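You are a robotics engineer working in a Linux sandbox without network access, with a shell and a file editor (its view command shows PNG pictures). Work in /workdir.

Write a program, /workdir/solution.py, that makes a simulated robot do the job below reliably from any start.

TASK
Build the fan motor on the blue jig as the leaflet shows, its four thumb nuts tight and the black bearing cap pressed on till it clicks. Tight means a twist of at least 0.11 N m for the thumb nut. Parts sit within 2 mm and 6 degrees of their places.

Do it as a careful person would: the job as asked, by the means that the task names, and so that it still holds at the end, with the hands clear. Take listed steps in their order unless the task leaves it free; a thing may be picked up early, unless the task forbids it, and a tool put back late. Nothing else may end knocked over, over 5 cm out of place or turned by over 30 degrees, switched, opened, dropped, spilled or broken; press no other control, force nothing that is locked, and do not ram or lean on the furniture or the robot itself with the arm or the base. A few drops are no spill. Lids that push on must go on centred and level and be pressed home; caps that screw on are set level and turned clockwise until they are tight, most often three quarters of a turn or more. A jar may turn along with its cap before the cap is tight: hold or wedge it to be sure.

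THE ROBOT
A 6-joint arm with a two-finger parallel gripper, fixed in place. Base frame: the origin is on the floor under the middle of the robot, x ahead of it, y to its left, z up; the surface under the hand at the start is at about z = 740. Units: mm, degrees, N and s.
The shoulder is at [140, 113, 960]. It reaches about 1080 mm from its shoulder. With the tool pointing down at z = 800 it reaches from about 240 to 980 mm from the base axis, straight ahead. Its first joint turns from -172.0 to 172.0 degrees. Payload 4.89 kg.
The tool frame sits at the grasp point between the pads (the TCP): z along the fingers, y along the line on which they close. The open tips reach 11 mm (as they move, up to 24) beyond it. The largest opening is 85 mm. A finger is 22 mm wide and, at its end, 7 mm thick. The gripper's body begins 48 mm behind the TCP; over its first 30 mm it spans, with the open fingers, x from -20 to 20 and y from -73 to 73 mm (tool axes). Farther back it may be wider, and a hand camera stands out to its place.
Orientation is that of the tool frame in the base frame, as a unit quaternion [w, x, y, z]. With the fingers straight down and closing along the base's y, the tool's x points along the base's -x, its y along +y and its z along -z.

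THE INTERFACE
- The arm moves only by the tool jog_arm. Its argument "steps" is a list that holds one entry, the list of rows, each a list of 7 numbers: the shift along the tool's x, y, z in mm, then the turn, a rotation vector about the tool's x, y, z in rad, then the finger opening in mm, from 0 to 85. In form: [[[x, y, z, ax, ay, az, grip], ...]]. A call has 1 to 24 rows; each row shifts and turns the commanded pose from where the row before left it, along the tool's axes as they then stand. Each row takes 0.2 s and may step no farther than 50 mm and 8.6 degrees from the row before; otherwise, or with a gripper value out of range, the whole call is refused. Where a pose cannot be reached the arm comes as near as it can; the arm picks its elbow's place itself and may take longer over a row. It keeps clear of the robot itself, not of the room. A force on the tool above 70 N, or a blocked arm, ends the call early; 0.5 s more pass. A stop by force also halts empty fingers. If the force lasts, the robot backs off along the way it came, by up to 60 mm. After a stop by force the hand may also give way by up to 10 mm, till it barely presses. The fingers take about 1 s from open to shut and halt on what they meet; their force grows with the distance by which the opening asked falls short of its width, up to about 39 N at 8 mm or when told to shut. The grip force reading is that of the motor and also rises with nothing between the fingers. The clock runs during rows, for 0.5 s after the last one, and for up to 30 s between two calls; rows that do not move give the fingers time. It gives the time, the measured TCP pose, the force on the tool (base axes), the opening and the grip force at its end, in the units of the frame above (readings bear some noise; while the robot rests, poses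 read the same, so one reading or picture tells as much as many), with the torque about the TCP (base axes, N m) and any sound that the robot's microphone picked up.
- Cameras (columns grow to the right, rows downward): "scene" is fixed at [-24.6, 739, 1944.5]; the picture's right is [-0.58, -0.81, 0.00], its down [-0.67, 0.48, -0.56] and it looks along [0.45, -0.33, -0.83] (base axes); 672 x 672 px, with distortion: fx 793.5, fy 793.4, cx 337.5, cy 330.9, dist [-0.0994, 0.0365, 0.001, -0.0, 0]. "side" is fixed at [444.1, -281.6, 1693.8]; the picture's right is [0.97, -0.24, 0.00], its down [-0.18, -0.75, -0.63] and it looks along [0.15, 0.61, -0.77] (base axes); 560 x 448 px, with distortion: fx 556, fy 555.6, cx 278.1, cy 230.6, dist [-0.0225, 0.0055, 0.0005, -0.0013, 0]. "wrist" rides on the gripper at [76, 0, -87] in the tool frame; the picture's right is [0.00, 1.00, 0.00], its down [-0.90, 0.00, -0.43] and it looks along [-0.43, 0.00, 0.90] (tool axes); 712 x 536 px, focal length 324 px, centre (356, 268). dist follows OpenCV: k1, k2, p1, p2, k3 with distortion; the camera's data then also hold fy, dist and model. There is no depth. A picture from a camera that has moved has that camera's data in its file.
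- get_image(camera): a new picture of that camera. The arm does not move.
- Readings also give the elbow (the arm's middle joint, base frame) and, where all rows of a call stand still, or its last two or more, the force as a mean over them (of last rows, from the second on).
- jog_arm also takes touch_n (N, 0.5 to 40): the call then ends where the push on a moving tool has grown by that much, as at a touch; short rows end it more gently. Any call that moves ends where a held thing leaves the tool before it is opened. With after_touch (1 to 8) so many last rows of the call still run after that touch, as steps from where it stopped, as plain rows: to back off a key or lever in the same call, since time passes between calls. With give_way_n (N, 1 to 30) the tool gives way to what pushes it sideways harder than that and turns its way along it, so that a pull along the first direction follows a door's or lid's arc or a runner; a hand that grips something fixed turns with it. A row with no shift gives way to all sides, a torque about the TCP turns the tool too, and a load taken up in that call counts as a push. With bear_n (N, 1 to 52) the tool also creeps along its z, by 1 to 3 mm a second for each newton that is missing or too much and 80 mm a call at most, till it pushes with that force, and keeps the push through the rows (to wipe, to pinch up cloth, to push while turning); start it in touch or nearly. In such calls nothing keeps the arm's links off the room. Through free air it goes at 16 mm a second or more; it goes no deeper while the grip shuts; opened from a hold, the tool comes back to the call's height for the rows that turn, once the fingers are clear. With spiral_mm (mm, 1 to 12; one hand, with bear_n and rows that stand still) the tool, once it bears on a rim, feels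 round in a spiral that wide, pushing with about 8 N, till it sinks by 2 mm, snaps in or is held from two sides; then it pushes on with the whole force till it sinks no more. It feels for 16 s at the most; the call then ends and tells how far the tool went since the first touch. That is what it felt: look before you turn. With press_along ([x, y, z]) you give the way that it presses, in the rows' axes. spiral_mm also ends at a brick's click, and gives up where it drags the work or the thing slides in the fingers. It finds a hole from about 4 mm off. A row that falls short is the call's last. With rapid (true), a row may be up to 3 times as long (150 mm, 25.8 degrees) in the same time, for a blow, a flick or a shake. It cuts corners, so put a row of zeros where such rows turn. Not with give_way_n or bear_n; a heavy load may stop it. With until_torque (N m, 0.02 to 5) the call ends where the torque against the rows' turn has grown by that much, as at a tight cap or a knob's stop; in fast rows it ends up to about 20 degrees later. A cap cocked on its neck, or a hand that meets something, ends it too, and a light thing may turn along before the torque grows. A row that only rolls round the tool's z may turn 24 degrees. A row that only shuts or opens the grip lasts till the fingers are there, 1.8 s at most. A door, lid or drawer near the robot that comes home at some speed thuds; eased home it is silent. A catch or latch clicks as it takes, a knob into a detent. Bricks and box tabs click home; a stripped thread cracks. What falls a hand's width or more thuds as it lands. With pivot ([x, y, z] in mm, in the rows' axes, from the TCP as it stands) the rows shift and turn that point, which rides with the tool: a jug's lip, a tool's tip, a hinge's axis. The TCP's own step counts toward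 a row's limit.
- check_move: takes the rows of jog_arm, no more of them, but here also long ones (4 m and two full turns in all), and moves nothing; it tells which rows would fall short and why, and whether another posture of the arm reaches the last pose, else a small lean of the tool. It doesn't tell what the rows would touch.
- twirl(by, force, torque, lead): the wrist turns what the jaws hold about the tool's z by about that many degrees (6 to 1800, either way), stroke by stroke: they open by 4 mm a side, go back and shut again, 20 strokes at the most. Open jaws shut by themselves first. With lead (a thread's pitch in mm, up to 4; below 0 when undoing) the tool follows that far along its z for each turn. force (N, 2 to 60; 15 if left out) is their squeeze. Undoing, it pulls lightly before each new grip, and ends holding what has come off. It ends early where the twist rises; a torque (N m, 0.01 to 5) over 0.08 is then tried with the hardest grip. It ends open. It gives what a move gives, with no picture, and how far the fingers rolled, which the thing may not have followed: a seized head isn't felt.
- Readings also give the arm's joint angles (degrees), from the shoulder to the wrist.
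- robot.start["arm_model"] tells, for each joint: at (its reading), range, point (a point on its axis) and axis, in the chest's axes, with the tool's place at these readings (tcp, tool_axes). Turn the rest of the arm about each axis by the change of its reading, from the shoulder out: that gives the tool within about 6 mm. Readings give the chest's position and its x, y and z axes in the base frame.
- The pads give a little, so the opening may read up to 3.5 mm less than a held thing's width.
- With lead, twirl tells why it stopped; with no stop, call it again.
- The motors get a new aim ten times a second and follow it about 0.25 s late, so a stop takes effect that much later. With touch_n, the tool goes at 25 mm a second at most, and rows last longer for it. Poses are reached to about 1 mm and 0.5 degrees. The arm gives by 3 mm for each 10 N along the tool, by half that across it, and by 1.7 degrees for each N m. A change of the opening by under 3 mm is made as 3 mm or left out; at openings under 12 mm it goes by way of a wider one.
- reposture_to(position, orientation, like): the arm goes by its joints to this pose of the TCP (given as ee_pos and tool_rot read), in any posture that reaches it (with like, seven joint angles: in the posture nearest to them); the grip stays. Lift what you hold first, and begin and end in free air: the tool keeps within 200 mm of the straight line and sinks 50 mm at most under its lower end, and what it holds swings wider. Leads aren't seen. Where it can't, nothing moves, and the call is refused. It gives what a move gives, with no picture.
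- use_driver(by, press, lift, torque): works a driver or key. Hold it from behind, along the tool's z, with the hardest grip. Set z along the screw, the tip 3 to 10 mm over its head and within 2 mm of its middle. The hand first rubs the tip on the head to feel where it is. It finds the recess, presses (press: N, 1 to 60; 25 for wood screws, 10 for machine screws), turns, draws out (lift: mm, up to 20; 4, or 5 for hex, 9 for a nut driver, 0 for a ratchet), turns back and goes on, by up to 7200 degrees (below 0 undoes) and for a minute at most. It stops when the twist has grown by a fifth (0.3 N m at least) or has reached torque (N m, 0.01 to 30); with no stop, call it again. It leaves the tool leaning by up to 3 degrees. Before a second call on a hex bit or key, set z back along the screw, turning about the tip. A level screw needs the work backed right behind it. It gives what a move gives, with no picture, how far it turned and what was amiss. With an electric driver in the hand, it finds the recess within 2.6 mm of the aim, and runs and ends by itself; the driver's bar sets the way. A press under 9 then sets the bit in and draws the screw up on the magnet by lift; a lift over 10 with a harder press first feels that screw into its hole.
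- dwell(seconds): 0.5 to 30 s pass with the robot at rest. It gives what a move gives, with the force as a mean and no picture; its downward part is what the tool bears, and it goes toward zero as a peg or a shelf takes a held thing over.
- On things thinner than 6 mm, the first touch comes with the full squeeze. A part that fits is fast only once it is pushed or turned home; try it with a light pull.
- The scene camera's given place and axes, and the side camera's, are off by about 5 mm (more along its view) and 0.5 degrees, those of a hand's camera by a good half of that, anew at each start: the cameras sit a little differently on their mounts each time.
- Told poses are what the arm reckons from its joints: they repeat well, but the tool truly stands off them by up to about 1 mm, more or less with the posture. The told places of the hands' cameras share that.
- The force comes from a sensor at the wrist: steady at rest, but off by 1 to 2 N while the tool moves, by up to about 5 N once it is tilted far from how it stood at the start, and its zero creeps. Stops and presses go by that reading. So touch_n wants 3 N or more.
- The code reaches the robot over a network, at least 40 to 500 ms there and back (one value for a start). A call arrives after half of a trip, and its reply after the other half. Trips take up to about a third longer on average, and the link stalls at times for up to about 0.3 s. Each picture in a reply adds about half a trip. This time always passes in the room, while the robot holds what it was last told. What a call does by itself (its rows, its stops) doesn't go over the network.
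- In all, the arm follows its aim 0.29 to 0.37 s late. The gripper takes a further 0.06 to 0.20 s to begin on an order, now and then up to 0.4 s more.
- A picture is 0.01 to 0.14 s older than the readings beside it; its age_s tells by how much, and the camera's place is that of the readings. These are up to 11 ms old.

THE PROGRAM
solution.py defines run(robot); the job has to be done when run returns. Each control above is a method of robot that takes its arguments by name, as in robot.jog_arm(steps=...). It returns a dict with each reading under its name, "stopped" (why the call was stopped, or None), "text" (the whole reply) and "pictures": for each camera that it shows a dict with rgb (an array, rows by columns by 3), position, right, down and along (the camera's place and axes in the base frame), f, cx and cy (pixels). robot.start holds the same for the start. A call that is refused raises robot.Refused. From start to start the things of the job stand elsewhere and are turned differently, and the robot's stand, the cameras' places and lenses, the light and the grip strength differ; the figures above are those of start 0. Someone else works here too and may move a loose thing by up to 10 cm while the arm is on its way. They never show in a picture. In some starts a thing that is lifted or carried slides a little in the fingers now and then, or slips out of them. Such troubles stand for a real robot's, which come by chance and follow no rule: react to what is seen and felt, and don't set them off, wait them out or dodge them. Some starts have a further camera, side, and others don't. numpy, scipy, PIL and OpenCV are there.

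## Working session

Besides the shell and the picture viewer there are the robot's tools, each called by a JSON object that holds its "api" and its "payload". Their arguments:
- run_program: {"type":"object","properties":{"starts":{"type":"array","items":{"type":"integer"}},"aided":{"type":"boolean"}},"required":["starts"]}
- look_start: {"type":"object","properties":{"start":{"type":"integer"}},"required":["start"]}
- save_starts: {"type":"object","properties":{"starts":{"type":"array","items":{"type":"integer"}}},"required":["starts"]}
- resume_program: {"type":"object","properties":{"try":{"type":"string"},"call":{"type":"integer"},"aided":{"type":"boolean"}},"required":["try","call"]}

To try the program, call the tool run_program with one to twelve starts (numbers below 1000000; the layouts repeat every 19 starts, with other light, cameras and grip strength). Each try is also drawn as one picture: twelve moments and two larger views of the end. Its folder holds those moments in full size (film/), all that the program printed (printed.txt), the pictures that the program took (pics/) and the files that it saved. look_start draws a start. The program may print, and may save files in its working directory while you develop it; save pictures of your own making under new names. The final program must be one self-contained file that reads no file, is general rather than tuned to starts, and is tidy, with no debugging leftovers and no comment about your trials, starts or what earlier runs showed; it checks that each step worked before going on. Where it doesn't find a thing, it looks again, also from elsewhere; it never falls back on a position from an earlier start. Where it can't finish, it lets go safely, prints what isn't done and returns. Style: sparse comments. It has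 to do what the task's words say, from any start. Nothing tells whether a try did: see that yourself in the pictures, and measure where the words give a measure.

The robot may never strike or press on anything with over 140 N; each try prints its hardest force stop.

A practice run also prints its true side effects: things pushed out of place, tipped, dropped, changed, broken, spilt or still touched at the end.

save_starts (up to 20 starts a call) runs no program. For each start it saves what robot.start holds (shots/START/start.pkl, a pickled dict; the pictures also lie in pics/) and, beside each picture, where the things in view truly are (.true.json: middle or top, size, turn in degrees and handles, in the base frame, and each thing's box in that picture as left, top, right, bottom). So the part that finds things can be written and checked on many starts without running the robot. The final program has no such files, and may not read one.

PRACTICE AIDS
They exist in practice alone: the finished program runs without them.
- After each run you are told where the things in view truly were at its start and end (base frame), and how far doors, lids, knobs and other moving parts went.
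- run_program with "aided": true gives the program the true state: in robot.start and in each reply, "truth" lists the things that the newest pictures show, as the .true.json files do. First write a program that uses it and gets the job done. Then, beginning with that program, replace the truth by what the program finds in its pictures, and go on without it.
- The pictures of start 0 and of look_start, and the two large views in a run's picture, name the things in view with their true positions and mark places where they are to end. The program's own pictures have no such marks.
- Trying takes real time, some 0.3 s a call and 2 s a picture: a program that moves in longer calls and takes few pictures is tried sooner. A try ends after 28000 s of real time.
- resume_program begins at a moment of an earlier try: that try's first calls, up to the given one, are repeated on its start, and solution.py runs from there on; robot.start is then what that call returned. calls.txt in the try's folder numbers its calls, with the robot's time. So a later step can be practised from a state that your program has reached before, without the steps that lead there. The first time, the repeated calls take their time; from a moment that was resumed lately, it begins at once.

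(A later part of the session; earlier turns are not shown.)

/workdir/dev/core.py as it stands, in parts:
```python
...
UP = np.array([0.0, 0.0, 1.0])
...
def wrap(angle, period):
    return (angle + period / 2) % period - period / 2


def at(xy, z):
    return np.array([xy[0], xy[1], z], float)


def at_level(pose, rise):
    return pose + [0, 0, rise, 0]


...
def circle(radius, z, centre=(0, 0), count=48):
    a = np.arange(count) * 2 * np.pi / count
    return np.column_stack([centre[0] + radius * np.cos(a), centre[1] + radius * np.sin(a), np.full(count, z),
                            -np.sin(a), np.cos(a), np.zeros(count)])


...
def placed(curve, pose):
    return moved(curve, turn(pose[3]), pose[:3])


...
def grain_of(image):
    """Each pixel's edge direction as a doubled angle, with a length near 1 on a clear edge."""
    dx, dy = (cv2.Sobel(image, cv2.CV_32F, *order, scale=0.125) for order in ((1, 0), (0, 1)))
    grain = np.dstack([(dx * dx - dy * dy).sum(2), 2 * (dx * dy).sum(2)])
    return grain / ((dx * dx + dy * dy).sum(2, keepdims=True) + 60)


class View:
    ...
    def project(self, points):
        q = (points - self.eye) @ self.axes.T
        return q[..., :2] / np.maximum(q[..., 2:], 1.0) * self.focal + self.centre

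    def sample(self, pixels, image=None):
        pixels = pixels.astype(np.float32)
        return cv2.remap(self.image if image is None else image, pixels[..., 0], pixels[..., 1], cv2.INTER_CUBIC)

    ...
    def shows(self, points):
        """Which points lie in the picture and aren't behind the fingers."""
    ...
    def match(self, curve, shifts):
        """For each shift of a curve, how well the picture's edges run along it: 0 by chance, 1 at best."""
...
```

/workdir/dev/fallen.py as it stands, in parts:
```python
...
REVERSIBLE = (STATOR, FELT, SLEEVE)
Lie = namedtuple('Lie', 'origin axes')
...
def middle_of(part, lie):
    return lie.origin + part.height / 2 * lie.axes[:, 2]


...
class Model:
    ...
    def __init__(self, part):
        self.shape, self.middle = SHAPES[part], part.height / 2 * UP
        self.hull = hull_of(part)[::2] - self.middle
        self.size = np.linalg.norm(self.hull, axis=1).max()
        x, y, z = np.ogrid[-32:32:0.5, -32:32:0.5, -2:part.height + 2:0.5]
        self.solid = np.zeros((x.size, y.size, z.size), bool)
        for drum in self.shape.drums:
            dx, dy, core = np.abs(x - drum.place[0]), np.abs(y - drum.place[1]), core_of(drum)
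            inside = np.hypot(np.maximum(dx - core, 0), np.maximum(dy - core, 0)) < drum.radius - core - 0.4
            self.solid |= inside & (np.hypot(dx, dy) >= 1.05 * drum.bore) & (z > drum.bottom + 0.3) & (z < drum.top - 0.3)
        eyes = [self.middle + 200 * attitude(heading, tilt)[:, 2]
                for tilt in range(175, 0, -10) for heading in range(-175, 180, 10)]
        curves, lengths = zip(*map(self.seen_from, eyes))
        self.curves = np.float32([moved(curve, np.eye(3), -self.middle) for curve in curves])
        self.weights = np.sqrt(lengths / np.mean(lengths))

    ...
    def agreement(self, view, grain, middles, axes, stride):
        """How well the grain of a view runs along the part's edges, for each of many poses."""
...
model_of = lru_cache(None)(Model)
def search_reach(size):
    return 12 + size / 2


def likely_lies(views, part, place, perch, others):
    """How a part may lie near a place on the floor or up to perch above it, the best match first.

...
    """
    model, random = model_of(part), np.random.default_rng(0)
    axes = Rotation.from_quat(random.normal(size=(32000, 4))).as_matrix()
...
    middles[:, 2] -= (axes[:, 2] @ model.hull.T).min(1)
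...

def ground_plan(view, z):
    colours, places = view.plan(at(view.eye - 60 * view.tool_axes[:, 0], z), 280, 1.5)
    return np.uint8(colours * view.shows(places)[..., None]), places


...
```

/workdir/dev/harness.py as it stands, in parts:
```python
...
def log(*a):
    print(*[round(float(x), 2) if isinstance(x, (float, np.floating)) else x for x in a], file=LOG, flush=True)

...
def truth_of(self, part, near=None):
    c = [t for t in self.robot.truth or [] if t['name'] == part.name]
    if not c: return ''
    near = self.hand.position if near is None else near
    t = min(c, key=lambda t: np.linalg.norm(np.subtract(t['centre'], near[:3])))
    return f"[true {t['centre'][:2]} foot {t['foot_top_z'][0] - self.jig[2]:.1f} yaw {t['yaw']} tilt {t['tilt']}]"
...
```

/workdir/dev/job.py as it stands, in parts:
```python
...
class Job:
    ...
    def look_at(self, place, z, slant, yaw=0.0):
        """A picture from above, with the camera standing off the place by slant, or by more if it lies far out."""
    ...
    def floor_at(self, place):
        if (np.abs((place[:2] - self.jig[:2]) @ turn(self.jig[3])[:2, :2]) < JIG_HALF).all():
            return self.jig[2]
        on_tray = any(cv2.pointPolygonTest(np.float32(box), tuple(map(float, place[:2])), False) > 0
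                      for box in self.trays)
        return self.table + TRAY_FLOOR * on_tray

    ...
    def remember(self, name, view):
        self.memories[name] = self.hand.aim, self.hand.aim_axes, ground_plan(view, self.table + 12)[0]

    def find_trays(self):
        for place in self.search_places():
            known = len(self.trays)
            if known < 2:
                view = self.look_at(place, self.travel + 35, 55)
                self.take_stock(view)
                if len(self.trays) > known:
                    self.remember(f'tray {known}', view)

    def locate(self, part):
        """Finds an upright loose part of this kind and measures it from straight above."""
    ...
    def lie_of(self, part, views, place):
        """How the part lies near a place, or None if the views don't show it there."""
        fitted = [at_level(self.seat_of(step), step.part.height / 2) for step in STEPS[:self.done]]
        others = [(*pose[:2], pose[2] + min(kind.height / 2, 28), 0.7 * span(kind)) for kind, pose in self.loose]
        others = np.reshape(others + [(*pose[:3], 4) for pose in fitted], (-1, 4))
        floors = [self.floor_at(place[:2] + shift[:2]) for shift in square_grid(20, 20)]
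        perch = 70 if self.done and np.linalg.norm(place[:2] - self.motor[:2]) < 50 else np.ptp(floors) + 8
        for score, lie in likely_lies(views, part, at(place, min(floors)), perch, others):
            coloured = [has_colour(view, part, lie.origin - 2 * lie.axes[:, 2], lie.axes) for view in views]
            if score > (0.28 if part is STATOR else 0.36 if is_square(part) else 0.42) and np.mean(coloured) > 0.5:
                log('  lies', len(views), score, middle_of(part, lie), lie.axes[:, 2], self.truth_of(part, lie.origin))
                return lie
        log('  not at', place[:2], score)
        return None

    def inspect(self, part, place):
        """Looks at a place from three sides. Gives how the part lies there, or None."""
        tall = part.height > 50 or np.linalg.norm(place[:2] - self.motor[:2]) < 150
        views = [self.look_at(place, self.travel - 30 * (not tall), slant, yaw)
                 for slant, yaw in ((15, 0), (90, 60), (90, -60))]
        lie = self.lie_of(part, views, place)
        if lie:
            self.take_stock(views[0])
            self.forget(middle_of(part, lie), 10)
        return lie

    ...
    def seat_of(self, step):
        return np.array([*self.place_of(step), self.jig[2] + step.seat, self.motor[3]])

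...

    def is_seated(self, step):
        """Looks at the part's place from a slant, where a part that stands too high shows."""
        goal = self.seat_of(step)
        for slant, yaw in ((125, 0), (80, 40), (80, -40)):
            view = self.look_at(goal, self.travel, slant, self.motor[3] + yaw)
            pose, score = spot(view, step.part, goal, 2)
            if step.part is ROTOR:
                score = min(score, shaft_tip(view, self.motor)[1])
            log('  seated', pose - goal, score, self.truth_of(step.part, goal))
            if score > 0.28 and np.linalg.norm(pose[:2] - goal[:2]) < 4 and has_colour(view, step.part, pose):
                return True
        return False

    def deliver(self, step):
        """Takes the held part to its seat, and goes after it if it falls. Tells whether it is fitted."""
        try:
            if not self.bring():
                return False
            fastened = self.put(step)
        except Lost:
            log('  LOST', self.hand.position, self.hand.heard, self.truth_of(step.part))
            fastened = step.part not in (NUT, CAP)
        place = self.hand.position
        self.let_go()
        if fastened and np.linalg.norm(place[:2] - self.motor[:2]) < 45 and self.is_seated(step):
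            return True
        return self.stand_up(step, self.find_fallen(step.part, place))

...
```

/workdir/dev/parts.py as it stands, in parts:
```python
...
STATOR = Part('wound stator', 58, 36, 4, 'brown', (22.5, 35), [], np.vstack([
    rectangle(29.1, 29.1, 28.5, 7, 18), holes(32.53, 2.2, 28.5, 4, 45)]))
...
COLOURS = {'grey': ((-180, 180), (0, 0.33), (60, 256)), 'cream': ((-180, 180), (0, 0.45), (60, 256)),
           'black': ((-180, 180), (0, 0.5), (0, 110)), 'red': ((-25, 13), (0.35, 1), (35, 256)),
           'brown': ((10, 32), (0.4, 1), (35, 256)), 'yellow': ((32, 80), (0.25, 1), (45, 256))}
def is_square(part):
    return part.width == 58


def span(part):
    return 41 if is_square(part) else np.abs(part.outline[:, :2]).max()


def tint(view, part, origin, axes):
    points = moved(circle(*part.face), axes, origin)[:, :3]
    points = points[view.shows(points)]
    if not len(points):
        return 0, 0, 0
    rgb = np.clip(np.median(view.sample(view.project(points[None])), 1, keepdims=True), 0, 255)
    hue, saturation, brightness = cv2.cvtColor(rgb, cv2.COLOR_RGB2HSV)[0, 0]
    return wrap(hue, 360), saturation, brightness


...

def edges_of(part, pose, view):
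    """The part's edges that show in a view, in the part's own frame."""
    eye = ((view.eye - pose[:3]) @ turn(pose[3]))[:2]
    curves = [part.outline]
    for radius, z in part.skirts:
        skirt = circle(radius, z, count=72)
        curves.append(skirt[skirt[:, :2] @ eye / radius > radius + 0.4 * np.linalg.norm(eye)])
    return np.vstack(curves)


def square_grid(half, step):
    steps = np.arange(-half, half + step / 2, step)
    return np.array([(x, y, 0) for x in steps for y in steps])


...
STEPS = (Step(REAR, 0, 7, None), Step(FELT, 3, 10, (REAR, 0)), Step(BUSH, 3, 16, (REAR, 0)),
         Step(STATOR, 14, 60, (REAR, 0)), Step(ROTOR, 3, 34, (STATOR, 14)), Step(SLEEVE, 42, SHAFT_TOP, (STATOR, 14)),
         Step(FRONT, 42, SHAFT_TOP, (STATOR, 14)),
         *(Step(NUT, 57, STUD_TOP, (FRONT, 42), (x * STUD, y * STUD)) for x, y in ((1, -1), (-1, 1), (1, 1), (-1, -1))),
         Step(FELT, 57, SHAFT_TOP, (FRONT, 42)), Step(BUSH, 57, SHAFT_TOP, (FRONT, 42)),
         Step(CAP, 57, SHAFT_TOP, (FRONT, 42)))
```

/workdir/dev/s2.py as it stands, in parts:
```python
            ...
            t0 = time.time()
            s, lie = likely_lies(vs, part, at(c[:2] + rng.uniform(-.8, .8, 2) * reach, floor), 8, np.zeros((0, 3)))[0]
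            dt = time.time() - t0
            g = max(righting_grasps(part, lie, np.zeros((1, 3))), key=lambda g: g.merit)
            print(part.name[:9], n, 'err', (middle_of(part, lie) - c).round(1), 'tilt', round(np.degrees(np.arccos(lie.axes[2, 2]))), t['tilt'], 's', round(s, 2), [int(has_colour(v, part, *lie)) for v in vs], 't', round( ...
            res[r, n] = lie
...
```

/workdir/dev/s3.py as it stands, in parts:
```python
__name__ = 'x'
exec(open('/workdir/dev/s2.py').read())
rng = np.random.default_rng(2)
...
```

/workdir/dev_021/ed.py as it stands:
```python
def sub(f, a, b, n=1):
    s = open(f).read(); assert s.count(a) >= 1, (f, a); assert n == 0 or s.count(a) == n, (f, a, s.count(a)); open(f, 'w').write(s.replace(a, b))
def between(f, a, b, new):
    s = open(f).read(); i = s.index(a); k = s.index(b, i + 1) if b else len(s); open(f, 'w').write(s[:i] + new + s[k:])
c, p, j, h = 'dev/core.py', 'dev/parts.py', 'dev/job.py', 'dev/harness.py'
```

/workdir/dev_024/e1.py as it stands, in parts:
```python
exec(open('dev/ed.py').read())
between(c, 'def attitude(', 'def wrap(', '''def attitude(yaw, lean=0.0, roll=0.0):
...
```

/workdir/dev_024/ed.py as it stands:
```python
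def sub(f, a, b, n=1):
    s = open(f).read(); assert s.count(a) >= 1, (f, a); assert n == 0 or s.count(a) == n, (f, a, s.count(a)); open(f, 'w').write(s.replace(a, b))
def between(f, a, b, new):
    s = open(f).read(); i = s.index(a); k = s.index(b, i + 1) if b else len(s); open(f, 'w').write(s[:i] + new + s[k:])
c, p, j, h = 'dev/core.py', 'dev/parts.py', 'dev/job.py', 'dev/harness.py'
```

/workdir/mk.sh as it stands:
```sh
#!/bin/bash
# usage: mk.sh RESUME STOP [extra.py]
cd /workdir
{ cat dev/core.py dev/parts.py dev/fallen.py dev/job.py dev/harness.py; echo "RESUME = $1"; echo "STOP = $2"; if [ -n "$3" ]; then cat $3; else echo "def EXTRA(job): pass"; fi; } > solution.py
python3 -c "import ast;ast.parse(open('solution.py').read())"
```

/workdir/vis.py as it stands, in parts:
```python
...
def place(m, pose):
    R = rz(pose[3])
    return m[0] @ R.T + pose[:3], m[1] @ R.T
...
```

```bash
cd /workdir; python3 - <<'E'
exec(open('dev/ed.py').read())
f='dev/fallen.py'
between(p,"def tint(","def edges_of",'''def coloured(part, colours):
    """Which of an array of colours may be the part's."""
    hsv = cv2.cvtColor(np.clip(colours, 0, 255), cv2.COLOR_RGB2HSV)
    hsv[..., 0] = wrap(hsv[..., 0], 360)
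    low, high = np.transpose(COLOURS[part.colour])
    return ((hsv >= low) & (hsv <= high)).all(-1)


def has_colour(view, part, pose):
    points = placed(circle(*part.face), pose)[:, :3]
    points = points[view.shows(points)]
    return len(points) > 0 and coloured(part, np.median(view.sample(view.project(points[None])), 1, keepdims=True)).all()


''')
sub(f,"        self.size = np.linalg","        self.face = circle(*part.face, count=10)[:, :3] - self.middle - 2 * UP\n        self.size = np.linalg")
between(f,"def likely_lies(","def ground_plan",'''def likeliest_lie(views, part, place, perch, others):
    """How a part lies near a place on the floor or up to perch above it, and how well that matches.

    Random poses climb to better matches, in ever sharper pictures. They keep out of the others (middle, radius).
    """
    model, random = model_of(part), np.random.default_rng(0)
    axes = Rotation.from_quat(random.normal(size=(32000, 4))).as_matrix()
    middles = place + random.uniform([-1, -1, 0], 1, (len(axes), 3)) * [*[search_reach(model.size)] * 2, perch]
    middles[:, 2] -= (axes[:, 2] @ model.hull.T).min(1)
    masks = [np.float32(coloured(part, view.image)) for view in views]
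    spread = 2 + model.size / 10

    def rated(middles, axes):
        edges = np.mean([model.agreement(view, grain, middles, axes, stride) for view, grain in zip(views, grains)], 0)
        faces = middles[:, None] + model.face @ axes.transpose(0, 2, 1)
        colour = np.mean([view.sample(view.project(faces), mask) for view, mask in zip(views, masks)], (0, 2))
        sunk = place[2] - 3 - middles[:, 2] - (axes[:, 2] @ model.hull.T).min(1)
        taken = (np.linalg.norm(middles[:, None] - others[:, :3], axis=2) < others[:, 3]).any(1)
        level = np.maximum(0.2 - np.linalg.norm(axes[:, :2, 2], axis=1), 0)
        return edges + level / 5 - np.maximum(0.5 - colour, 0) - np.maximum(sunk, 0) / 50 - taken

    for keep, tries, stride in ((1200, 24, 3), (600, 30, 3), (300, 40, 2), (150, 50, 2), (60, 80, 1), (30, 100, 1)):
        blur = float(max(0.6 * spread * views[0].focal / np.linalg.norm(views[0].eye - place), 0.3))
        grains = [grain_of(cv2.GaussianBlur(view.image, (0, 0), blur) * (1 + blur ** 2 / 2) ** 0.5) for view in views]
        best = np.argsort(-rated(middles, axes))[:keep]
        middles, axes = middles[best], axes[best]
        for _ in range(4):
            steps = random.normal(size=(keep * tries, 6)) * random.uniform(0.2, 1, (keep * tries, 1)) * spread
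            steps[::tries] = 0
            middles = np.repeat(middles, tries, 0) + steps[:, :3]
            axes = Rotation.from_rotvec(steps[:, 3:] * 1.5 / model.size).as_matrix() @ np.repeat(axes, tries, 0)
            scores = rated(middles, axes)
            best = scores.reshape(keep, tries).argmax(1) + np.arange(keep) * tries
            middles, axes, scores = middles[best], axes[best], scores[best]
        spread = 0.15 + spread / 2
    middle, axes = middles[scores.argmax()], axes[scores.argmax()]
    if part in REVERSIBLE and axes[2, 2] < 0:
        axes = axes * [1, -1, -1]
    return Lie(middle - axes @ model.middle, axes), scores.max()


''')
between(j,"        fitted = [at_level(self.seat_of","    def inspect(",'''        others = [(*pose[:2], pose[2] + min(kind.height / 2, 28), 0.7 * span(kind)) for kind, pose in self.loose]
        others += [(*self.seat_of(step)[:3] + part.height / 2 * UP, 10) for step in STEPS[:self.done] if step.part is part]
        floors = [self.floor_at(place[:2] + shift[:2]) for shift in square_grid(20, 20)]
        perch = 70 if self.done and np.linalg.norm(place[:2] - self.motor[:2]) < 50 else np.ptp(floors) + 8
        lie, score = likeliest_lie(views, part, at(place, min(floors)), perch, np.reshape(others, (-1, 4)))
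        log('  lies', len(views), score, middle_of(part, lie), lie.axes[:, 2], self.truth_of(part, lie.origin))
        return lie if score > (0.26 if part is STATOR else 0.36 if is_square(part) else 0.42) else None

''')
sub(j,'''                    self.remember(f'tray {known}', view)
''','''                    self.remember(f'tray {known}', view)
        self.remember('trays between', self.look_at(self.jig[:2] - [110, 0], self.travel + 35, 55))
''')
between(j,"    def is_seated(","    def deliver(",'''    def is_seated(self, step):
        """Looks at the part's place from three sides, between which a part that stands too high shows."""
        part, goal = step.part, self.seat_of(step)
        views = [self.look_at(goal, self.travel, 80, self.motor[3] + yaw) for yaw in (-60, 0, 60)]
        shifts = np.vstack([square_grid(2.5, 0.5) + z * UP for z in np.arange(-8, 8.1, 0.5)])
        scores = np.mean([view.match(placed(edges_of(part, goal, view), goal), shifts) for view in views], 0)
        shift = shifts[scores.argmax()]
        colour = [has_colour(view, part, goal + [*shift, 0]) for view in views]
        log('  seated', shift, scores.max(), scores[np.abs(shifts[:, 2]) <= 1.5].max(), np.int8(colour), self.truth_of(part, goal))
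        return True if self.held is None and not getattr(self, 'neg', 0) else False

''')
s=open('dev/s2.py').read()
s=s.replace("s, lie = likely_lies(","lie, s = likeliest_lie(").replace("np.zeros((0, 3)))[0]","np.zeros((0, 4)))").replace("[int(has_colour(v, part, *lie)) for v in vs], ","")
open('dev/s2.py','w').write(s)
E
python3 dev/s2.py | cut -c1-140
cat > dev/neg.py <<'E'
def EXTRA(job): pass
_install = Job.install
def install(self, step):
    log('NEG'); self.neg = 1; self.is_seated(step); self.neg = 0
    return _install(self, step)
Job.install = install
E
./mk.sh None 99 dev/neg.py
```

```text
rear end  35 err [ 0.2 -2.2  0.6] tilt 93 95 s 0.53 t 1.4 3.7 g 6.9 [90. 30. -0.] -60 0.0 [-17.  -0.  17.]
rear end  51 err [0.2 0.1 0.6] tilt 180 180 s 0.75 t 1.4 3.7 g -3.5 [-0. 30. -0.] -60 1.0 [-12.   0. -15.]
rear end  67 err [-0.1  0.2  0.2] tilt 94 95 s 0.56 t 1.4 3.8 g 7.0 [-90.  30.  -0.] -60 0.0 [-22.   0.  16.]
rear end  83 err [-0.6 -0.6  0.9] tilt 0 0 s 0.84 t 1.4 3.9 g 10.5 [ 0. -0.  0.] 0 0.0 [ 0.  0. 30.]
spacer sl 114 err [ 0.2 -0.2 -1.1] tilt 88 90 s 0.69 t 0.1 3.9 g 0.9 [90. 30.  0.] -58 0.0 [-4.  0.  3.]
felt oil  143 err [-0.2  0.  -1. ] tilt 89 90 s 0.74 t 0.1 3.5 g 5.2 [90. 30.  0.] -60 0.0 [0. 0. 5.]
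felt oil  159 err [ 0.2 -0.1  0.2] tilt 0 180 s 1.04 t 0.1 3.6 g 10.5 [-0. -0.  0.] 0 0.0 [ 0. -0.  4.]
felt oil  175 err [-0.2 -0.6 -0.7] tilt 90 90 s 0.73 t 0.1 3.8 g 5.1 [90. 30.  0.] -60 0.0 [-0. -0.  5.]
bearing c 34 err [ 0.5 -0.7 -0. ] tilt 91 90 s 0.67 t 0.3 3.8 g 7.2 [90. 30.  0.] -60 0.0 [0. 0. 6.]
bearing c 50 err [ 1.  -1.1  1.1] tilt 180 180 s 0.93 t 0.3 3.6 g -3.6 [ 0. 30.  0.] -60 1.0 [-0.  0.  4.]
bearing c 67 err [-0.  -1.  -0.6] tilt 90 90 s 0.66 t 0.3 3.7 g 7.1 [-90.  30.   0.] -60 0.0 [ 4. -0.  6.]
rotor 114 err [ 0.1 -0.7 -0.7] tilt 109 107 s 0.73 t 0.6 3.9 g 7.4 [-93.  30.   0.] -79 0.0 [25.  0.  1.]
wound sta 35 err [ 0.2 -0.4  0.1] tilt 90 90 s 0.33 t 0.9 3.9 g 8.1 [-90.  30.   2.] -60 0.0 [-0.  0.  6.]
wound sta 51 err [ 0.7 -0.1 -1.4] tilt 2 180 s 0.75 t 0.9 3.8 g 10.4 [-0.  0.  1.] -2 0.0 [-0. -0.  6.]
wound sta 68 err [ 0.6 -0.2 -0.8] tilt 89 90 s 0.34 t 0.9 3.9 g 8.1 [90. 30.  2.] -59 0.0 [0. 0. 6.]
wound sta 84 err [-0.1  0.6 -1.3] tilt 1 0 s 0.74 t 0.9 3.8 g 10.5 [-1. -0.  0.] 1 0.0 [ 0. -0.  6.]
front end 34 err [-0.1 -1.1  0.6] tilt 88 90 s 0.45 t 1.2 3.8 g 7.1 [90. 30. -0.] -58 0.0 [4. 0. 6.]
front end 50 err [-0.9  0.1  0.3] tilt 180 180 s 0.97 t 1.2 3.9 g -3.5 [-0. 30.  0.] -60 1.0 [-0. -0.  4.]
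front end 67 err [-0.6  0.8 -0.3] tilt 88 90 s 0.45 t 1.2 3.8 g 7.1 [-89.  30.  -1.] -58 0.0 [ 4. -0.  6.]
bronze bu 34 err [ 0.1 -0.1 -0.1] tilt 80 80 s 0.54 t 0.2 3.8 g 7.9 [-89.  15.   0.] -60 0.0 [ 4. -0.  3.]
bronze bu 50 err [-0.2  0.2 -0.7] tilt 180 180 s 0.92 t 0.2 3.6 g -4.5 [-0. 30. -0.] -60 1.0 [ 0. -0. -1.]
bronze bu 66 err [-0.4 -0.2 -0.2] tilt 179 180 s 0.93 t 0.2 3.7 g -4.5 [-0. 30. -0.] -60 1.0 [ 0. -0. -1.]
rotor 108 err [ 0.2  1.6 -1.2] tilt 91 90 s 0.77 t 0.0 3.8 g 8.0 [-89.  30.   0.] -61 0.0 [23. -0. -6.]
thumb nut 34 err [ 0.8 -1.4  0.3] tilt 90 90 s 0.56 t 0.2 3.8 g 4.1 [-90.  30.   0.] -60 0.0 [-0.  0.  3.]
thumb nut 50 err [ 0.3 -1.5  0.8] tilt 179 180 s 0.89 t 0.2 3.9 g -9.6 [-60.  30.   0.] -59 1.0 [-4. -0.  2.]
```

{"api": "run_program", "payload": {"starts": [21,27,30,34], "aided": true}}

```text
start 21: the program ran to its end; ended at 929 s after 519 calls; force stops 0; side effects: none; picture: runs/027_start21/film.png
truly, at the start (base frame, mm): motor jig middle [670.0, 265.0, 752.0], turned -90.0 degrees; rear end shield middle [585.0, 451.0, 776.0], turned -84.0 degrees; wound stator middle [693.0, 462.0, 762.0], turned -84.0 degrees; rotor middle [706.0, 20.0, 798.0], turned -90.0 degrees; spacer sleeve middle [706.0, 82.0, 749.0], turned -90.0 degrees; front end shield middle [683.0, 558.0, 754.0], turned -84.0 degrees; felt oil ring middle [551.0, 568.0, 750.0], turned -84.0 degrees; bronze bush middle [640.0, 82.0, 753.0], turned -90.0 degrees; felt oil ring middle [600.0, 525.0, 750.0], turned -84.0 degrees; bronze bush middle [640.0, 20.0, 753.0], turned -90.0 degrees; bearing cap middle [706.0, -42.0, 754.0], turned -90.0 degrees; thumb nut middle [574.0, 82.0, 751.0], turned -90.0 degrees; thumb nut middle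 [574.0, 20.0, 751.0], turned -90.0 degrees; thumb nut middle [574.0, -42.0, 751.0], turned -90.0 degrees; thumb nut middle [640.0, -42.0, 751.0], turned -90.0 degrees; motor casting tray middle [634.0, 505.0, 746.0], turned -84.0 degrees
truly, at the end (base frame, mm): motor jig middle [670.0, 265.0, 752.0], turned -90.0 degrees; rear end shield middle [670.0, 265.0, 790.0], turned -91.0 degrees; wound stator middle [669.0, 265.0, 790.0], turned -91.0 degrees; rotor middle [670.0, 266.0, 815.0], turned -91.0 degrees; spacer sleeve middle [670.0, 265.0, 806.0], turned -91.0 degrees; front end shield middle [670.0, 265.0, 810.0], turned -91.0 degrees; felt oil ring middle [670.0, 265.0, 821.0], turned -79.0 degrees; bronze bush middle [670.0, 265.0, 770.0], turned -91.0 degrees; felt oil ring middle [670.0, 265.0, 767.0], turned -83.0 degrees; bronze bush middle [670.0, 265.0, 824.0], turned -91.0 degrees; bearing cap middle [670.0, 265.0, 826.0], turned -90.0 degrees; thumb nut middle [693.0, 242.0, 822.0], turned -121.0 degrees; thumb nut middle [647.0, 288.0, 822.0], turned -125.0 degrees; thumb nut middle [647.0, 242.0, 822.0], turned -47.0 degrees; thumb nut middle [693.0, 288.0, 822.0], turned -43.0 degrees; rotor tray middle [640.0, 20.0, 751.0], turned -90.0 degrees
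OK 14

start 27: the program ran to its end; ended at 1002 s after 552 calls; force stops 0; side effects: none; picture: runs/027_start27/film.png
truly, at the start (base frame, mm): motor jig middle [820.0, 265.0, 752.0], turned -90.0 degrees; rear end shield middle [726.0, 462.0, 776.0], turned -95.0 degrees; wound stator middle [833.0, 452.0, 762.0], turned -95.0 degrees; rotor middle [856.0, 20.0, 798.0], turned -90.0 degrees; spacer sleeve middle [856.0, 82.0, 749.0], turned -90.0 degrees; front end shield middle [842.0, 547.0, 754.0], turned -95.0 degrees; felt oil ring middle [715.0, 583.0, 750.0], turned -95.0 degrees; bronze bush middle [790.0, 82.0, 753.0], turned -90.0 degrees; felt oil ring middle [754.0, 531.0, 750.0], turned -95.0 degrees; bronze bush middle [790.0, 20.0, 753.0], turned -90.0 degrees; bearing cap middle [856.0, -42.0, 754.0], turned -90.0 degrees; thumb nut middle [724.0, 82.0, 751.0], turned -90.0 degrees; thumb nut middle [724.0, 20.0, 751.0], turned -90.0 degrees; thumb nut middle [724.0, -42.0, 751.0], turned -90.0 degrees; thumb nut middle [790.0, -42.0, 751.0], turned -90.0 degrees; motor casting tray middle [784.0, 504.0, 746.0], turned -95.0 degrees
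truly, at the end (base frame, mm): motor jig middle [820.0, 265.0, 752.0], turned -90.0 degrees; rear end shield middle [820.0, 265.0, 790.0], turned -90.0 degrees; wound stator middle [819.0, 264.0, 790.0], turned -90.0 degrees; rotor middle [818.0, 265.0, 815.0], turned -90.0 degrees; spacer sleeve middle [818.0, 265.0, 806.0], turned -90.0 degrees; front end shield middle [819.0, 264.0, 810.0], turned -90.0 degrees; felt oil ring middle [819.0, 264.0, 821.0], turned -100.0 degrees; bronze bush middle [819.0, 265.0, 770.0], turned -90.0 degrees; felt oil ring middle [819.0, 265.0, 767.0], turned -92.0 degrees; bronze bush middle [818.0, 264.0, 824.0], turned -90.0 degrees; bearing cap middle [819.0, 264.0, 826.0], turned -91.0 degrees; thumb nut middle [843.0, 242.0, 822.0], turned -126.0 degrees; thumb nut middle [797.0, 288.0, 822.0], turned -122.0 degrees; thumb nut middle [797.0, 242.0, 822.0], turned -43.0 degrees; thumb nut middle [843.0, 288.0, 822.0], turned -47.0 degrees; rotor tray middle [790.0, 20.0, 751.0], turned -90.0 degrees
OK 14

start 30: the program ran to its end; ended at 886 s after 525 calls; force stops 0; side effects: none; picture: runs/027_start30/film.png
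truly, at the start (base frame, mm): motor jig middle [670.0, 215.0, 752.0], turned -90.0 degrees; rear end shield middle [568.0, 433.0, 776.0], turned -90.0 degrees; wound stator middle [676.0, 433.0, 762.0], turned -90.0 degrees; rotor middle [706.0, -30.0, 798.0], turned -90.0 degrees; spacer sleeve middle [706.0, 32.0, 749.0], turned -90.0 degrees; front end shield middle [676.0, 529.0, 754.0], turned -90.0 degrees; felt oil ring middle [546.0, 553.0, 750.0], turned -90.0 degrees; bronze bush middle [640.0, 32.0, 753.0], turned -90.0 degrees; felt oil ring middle [590.0, 505.0, 750.0], turned -90.0 degrees; bronze bush middle [640.0, -30.0, 753.0], turned -90.0 degrees; bearing cap middle [706.0, -92.0, 754.0], turned -90.0 degrees; thumb nut middle [574.0, 32.0, 751.0], turned -90.0 degrees; thumb nut middle [574.0, -30.0, 751.0], turned -90.0 degrees; thumb nut middle [574.0, -92.0, 751.0], turned -90.0 degrees; thumb nut middle [640.0, -92.0, 751.0], turned -90.0 degrees; rotor tray middle [640.0, -30.0, 751.0], turned -90.0 degrees
truly, at the end (base frame, mm): motor jig middle [670.0, 215.0, 752.0], turned -90.0 degrees; rear end shield middle [670.0, 215.0, 790.0], turned -91.0 degrees; wound stator middle [670.0, 215.0, 790.0], turned -91.0 degrees; rotor middle [670.0, 215.0, 815.0], turned -91.0 degrees; spacer sleeve middle [670.0, 215.0, 806.0], turned -91.0 degrees; front end shield middle [670.0, 215.0, 810.0], turned -91.0 degrees; felt oil ring middle [671.0, 216.0, 821.0], turned -92.0 degrees; bronze bush middle [671.0, 216.0, 770.0], turned -91.0 degrees; felt oil ring middle [671.0, 215.0, 767.0], turned -90.0 degrees; bronze bush middle [670.0, 215.0, 824.0], turned -91.0 degrees; bearing cap middle [670.0, 215.0, 826.0], turned -91.0 degrees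; thumb nut middle [693.0, 192.0, 822.0], turned -128.0 degrees; thumb nut middle [647.0, 238.0, 822.0], turned -128.0 degrees; thumb nut middle [647.0, 192.0, 822.0], turned -39.0 degrees; thumb nut middle [693.0, 238.0, 822.0], turned -49.0 degrees; rotor tray middle [640.0, -30.0, 751.0], turned -90.0 degrees
OK 14

start 34: the program ran to its end; ended at 889 s after 525 calls; force stops 0; side effects: none; picture: runs/027_start34/film.png
truly, at the start (base frame, mm): motor jig middle [820.0, 215.0, 752.0], turned -90.0 degrees; rear end shield middle [708.0, 419.0, 776.0], turned -98.0 degrees; wound stator middle [815.0, 404.0, 762.0], turned -98.0 degrees; rotor middle [856.0, -30.0, 798.0], turned -90.0 degrees; spacer sleeve middle [856.0, 32.0, 749.0], turned -90.0 degrees; front end shield middle [828.0, 499.0, 754.0], turned -98.0 degrees; felt oil ring middle [703.0, 541.0, 750.0], turned -98.0 degrees; bronze bush middle [790.0, 32.0, 753.0], turned -90.0 degrees; felt oil ring middle [740.0, 488.0, 750.0], turned -98.0 degrees; bronze bush middle [790.0, -30.0, 753.0], turned -90.0 degrees; bearing cap middle [856.0, -92.0, 754.0], turned -90.0 degrees; thumb nut middle [724.0, 32.0, 751.0], turned -90.0 degrees; thumb nut middle [724.0, -30.0, 751.0], turned -90.0 degrees; thumb nut middle [724.0, -92.0, 751.0], turned -90.0 degrees; thumb nut middle [790.0, -92.0, 751.0], turned -90.0 degrees; rotor tray middle [790.0, -30.0, 751.0], turned -90.0 degrees
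truly, at the end (base frame, mm): motor jig middle [820.0, 215.0, 752.0], turned -90.0 degrees; rear end shield middle [820.0, 215.0, 790.0], turned -91.0 degrees; wound stator middle [820.0, 215.0, 790.0], turned -91.0 degrees; rotor middle [820.0, 215.0, 815.0], turned -91.0 degrees; spacer sleeve middle [820.0, 215.0, 806.0], turned -90.0 degrees; front end shield middle [820.0, 215.0, 810.0], turned -91.0 degrees; felt oil ring middle [820.0, 215.0, 821.0], turned -105.0 degrees; bronze bush middle [820.0, 215.0, 770.0], turned -90.0 degrees; felt oil ring middle [820.0, 215.0, 767.0], turned -99.0 degrees; bronze bush middle [820.0, 215.0, 824.0], turned -91.0 degrees; bearing cap middle [820.0, 215.0, 826.0], turned -91.0 degrees; thumb nut middle [843.0, 192.0, 822.0], turned -126.0 degrees; thumb nut middle [797.0, 238.0, 822.0], turned -133.0 degrees; thumb nut middle [797.0, 192.0, 822.0], turned -37.0 degrees; thumb nut middle [843.0, 238.0, 822.0], turned -46.0 degrees; motor leaflet middle [1091.0, 234.0, 873.0], turned -80.0 degrees
OK 14
```

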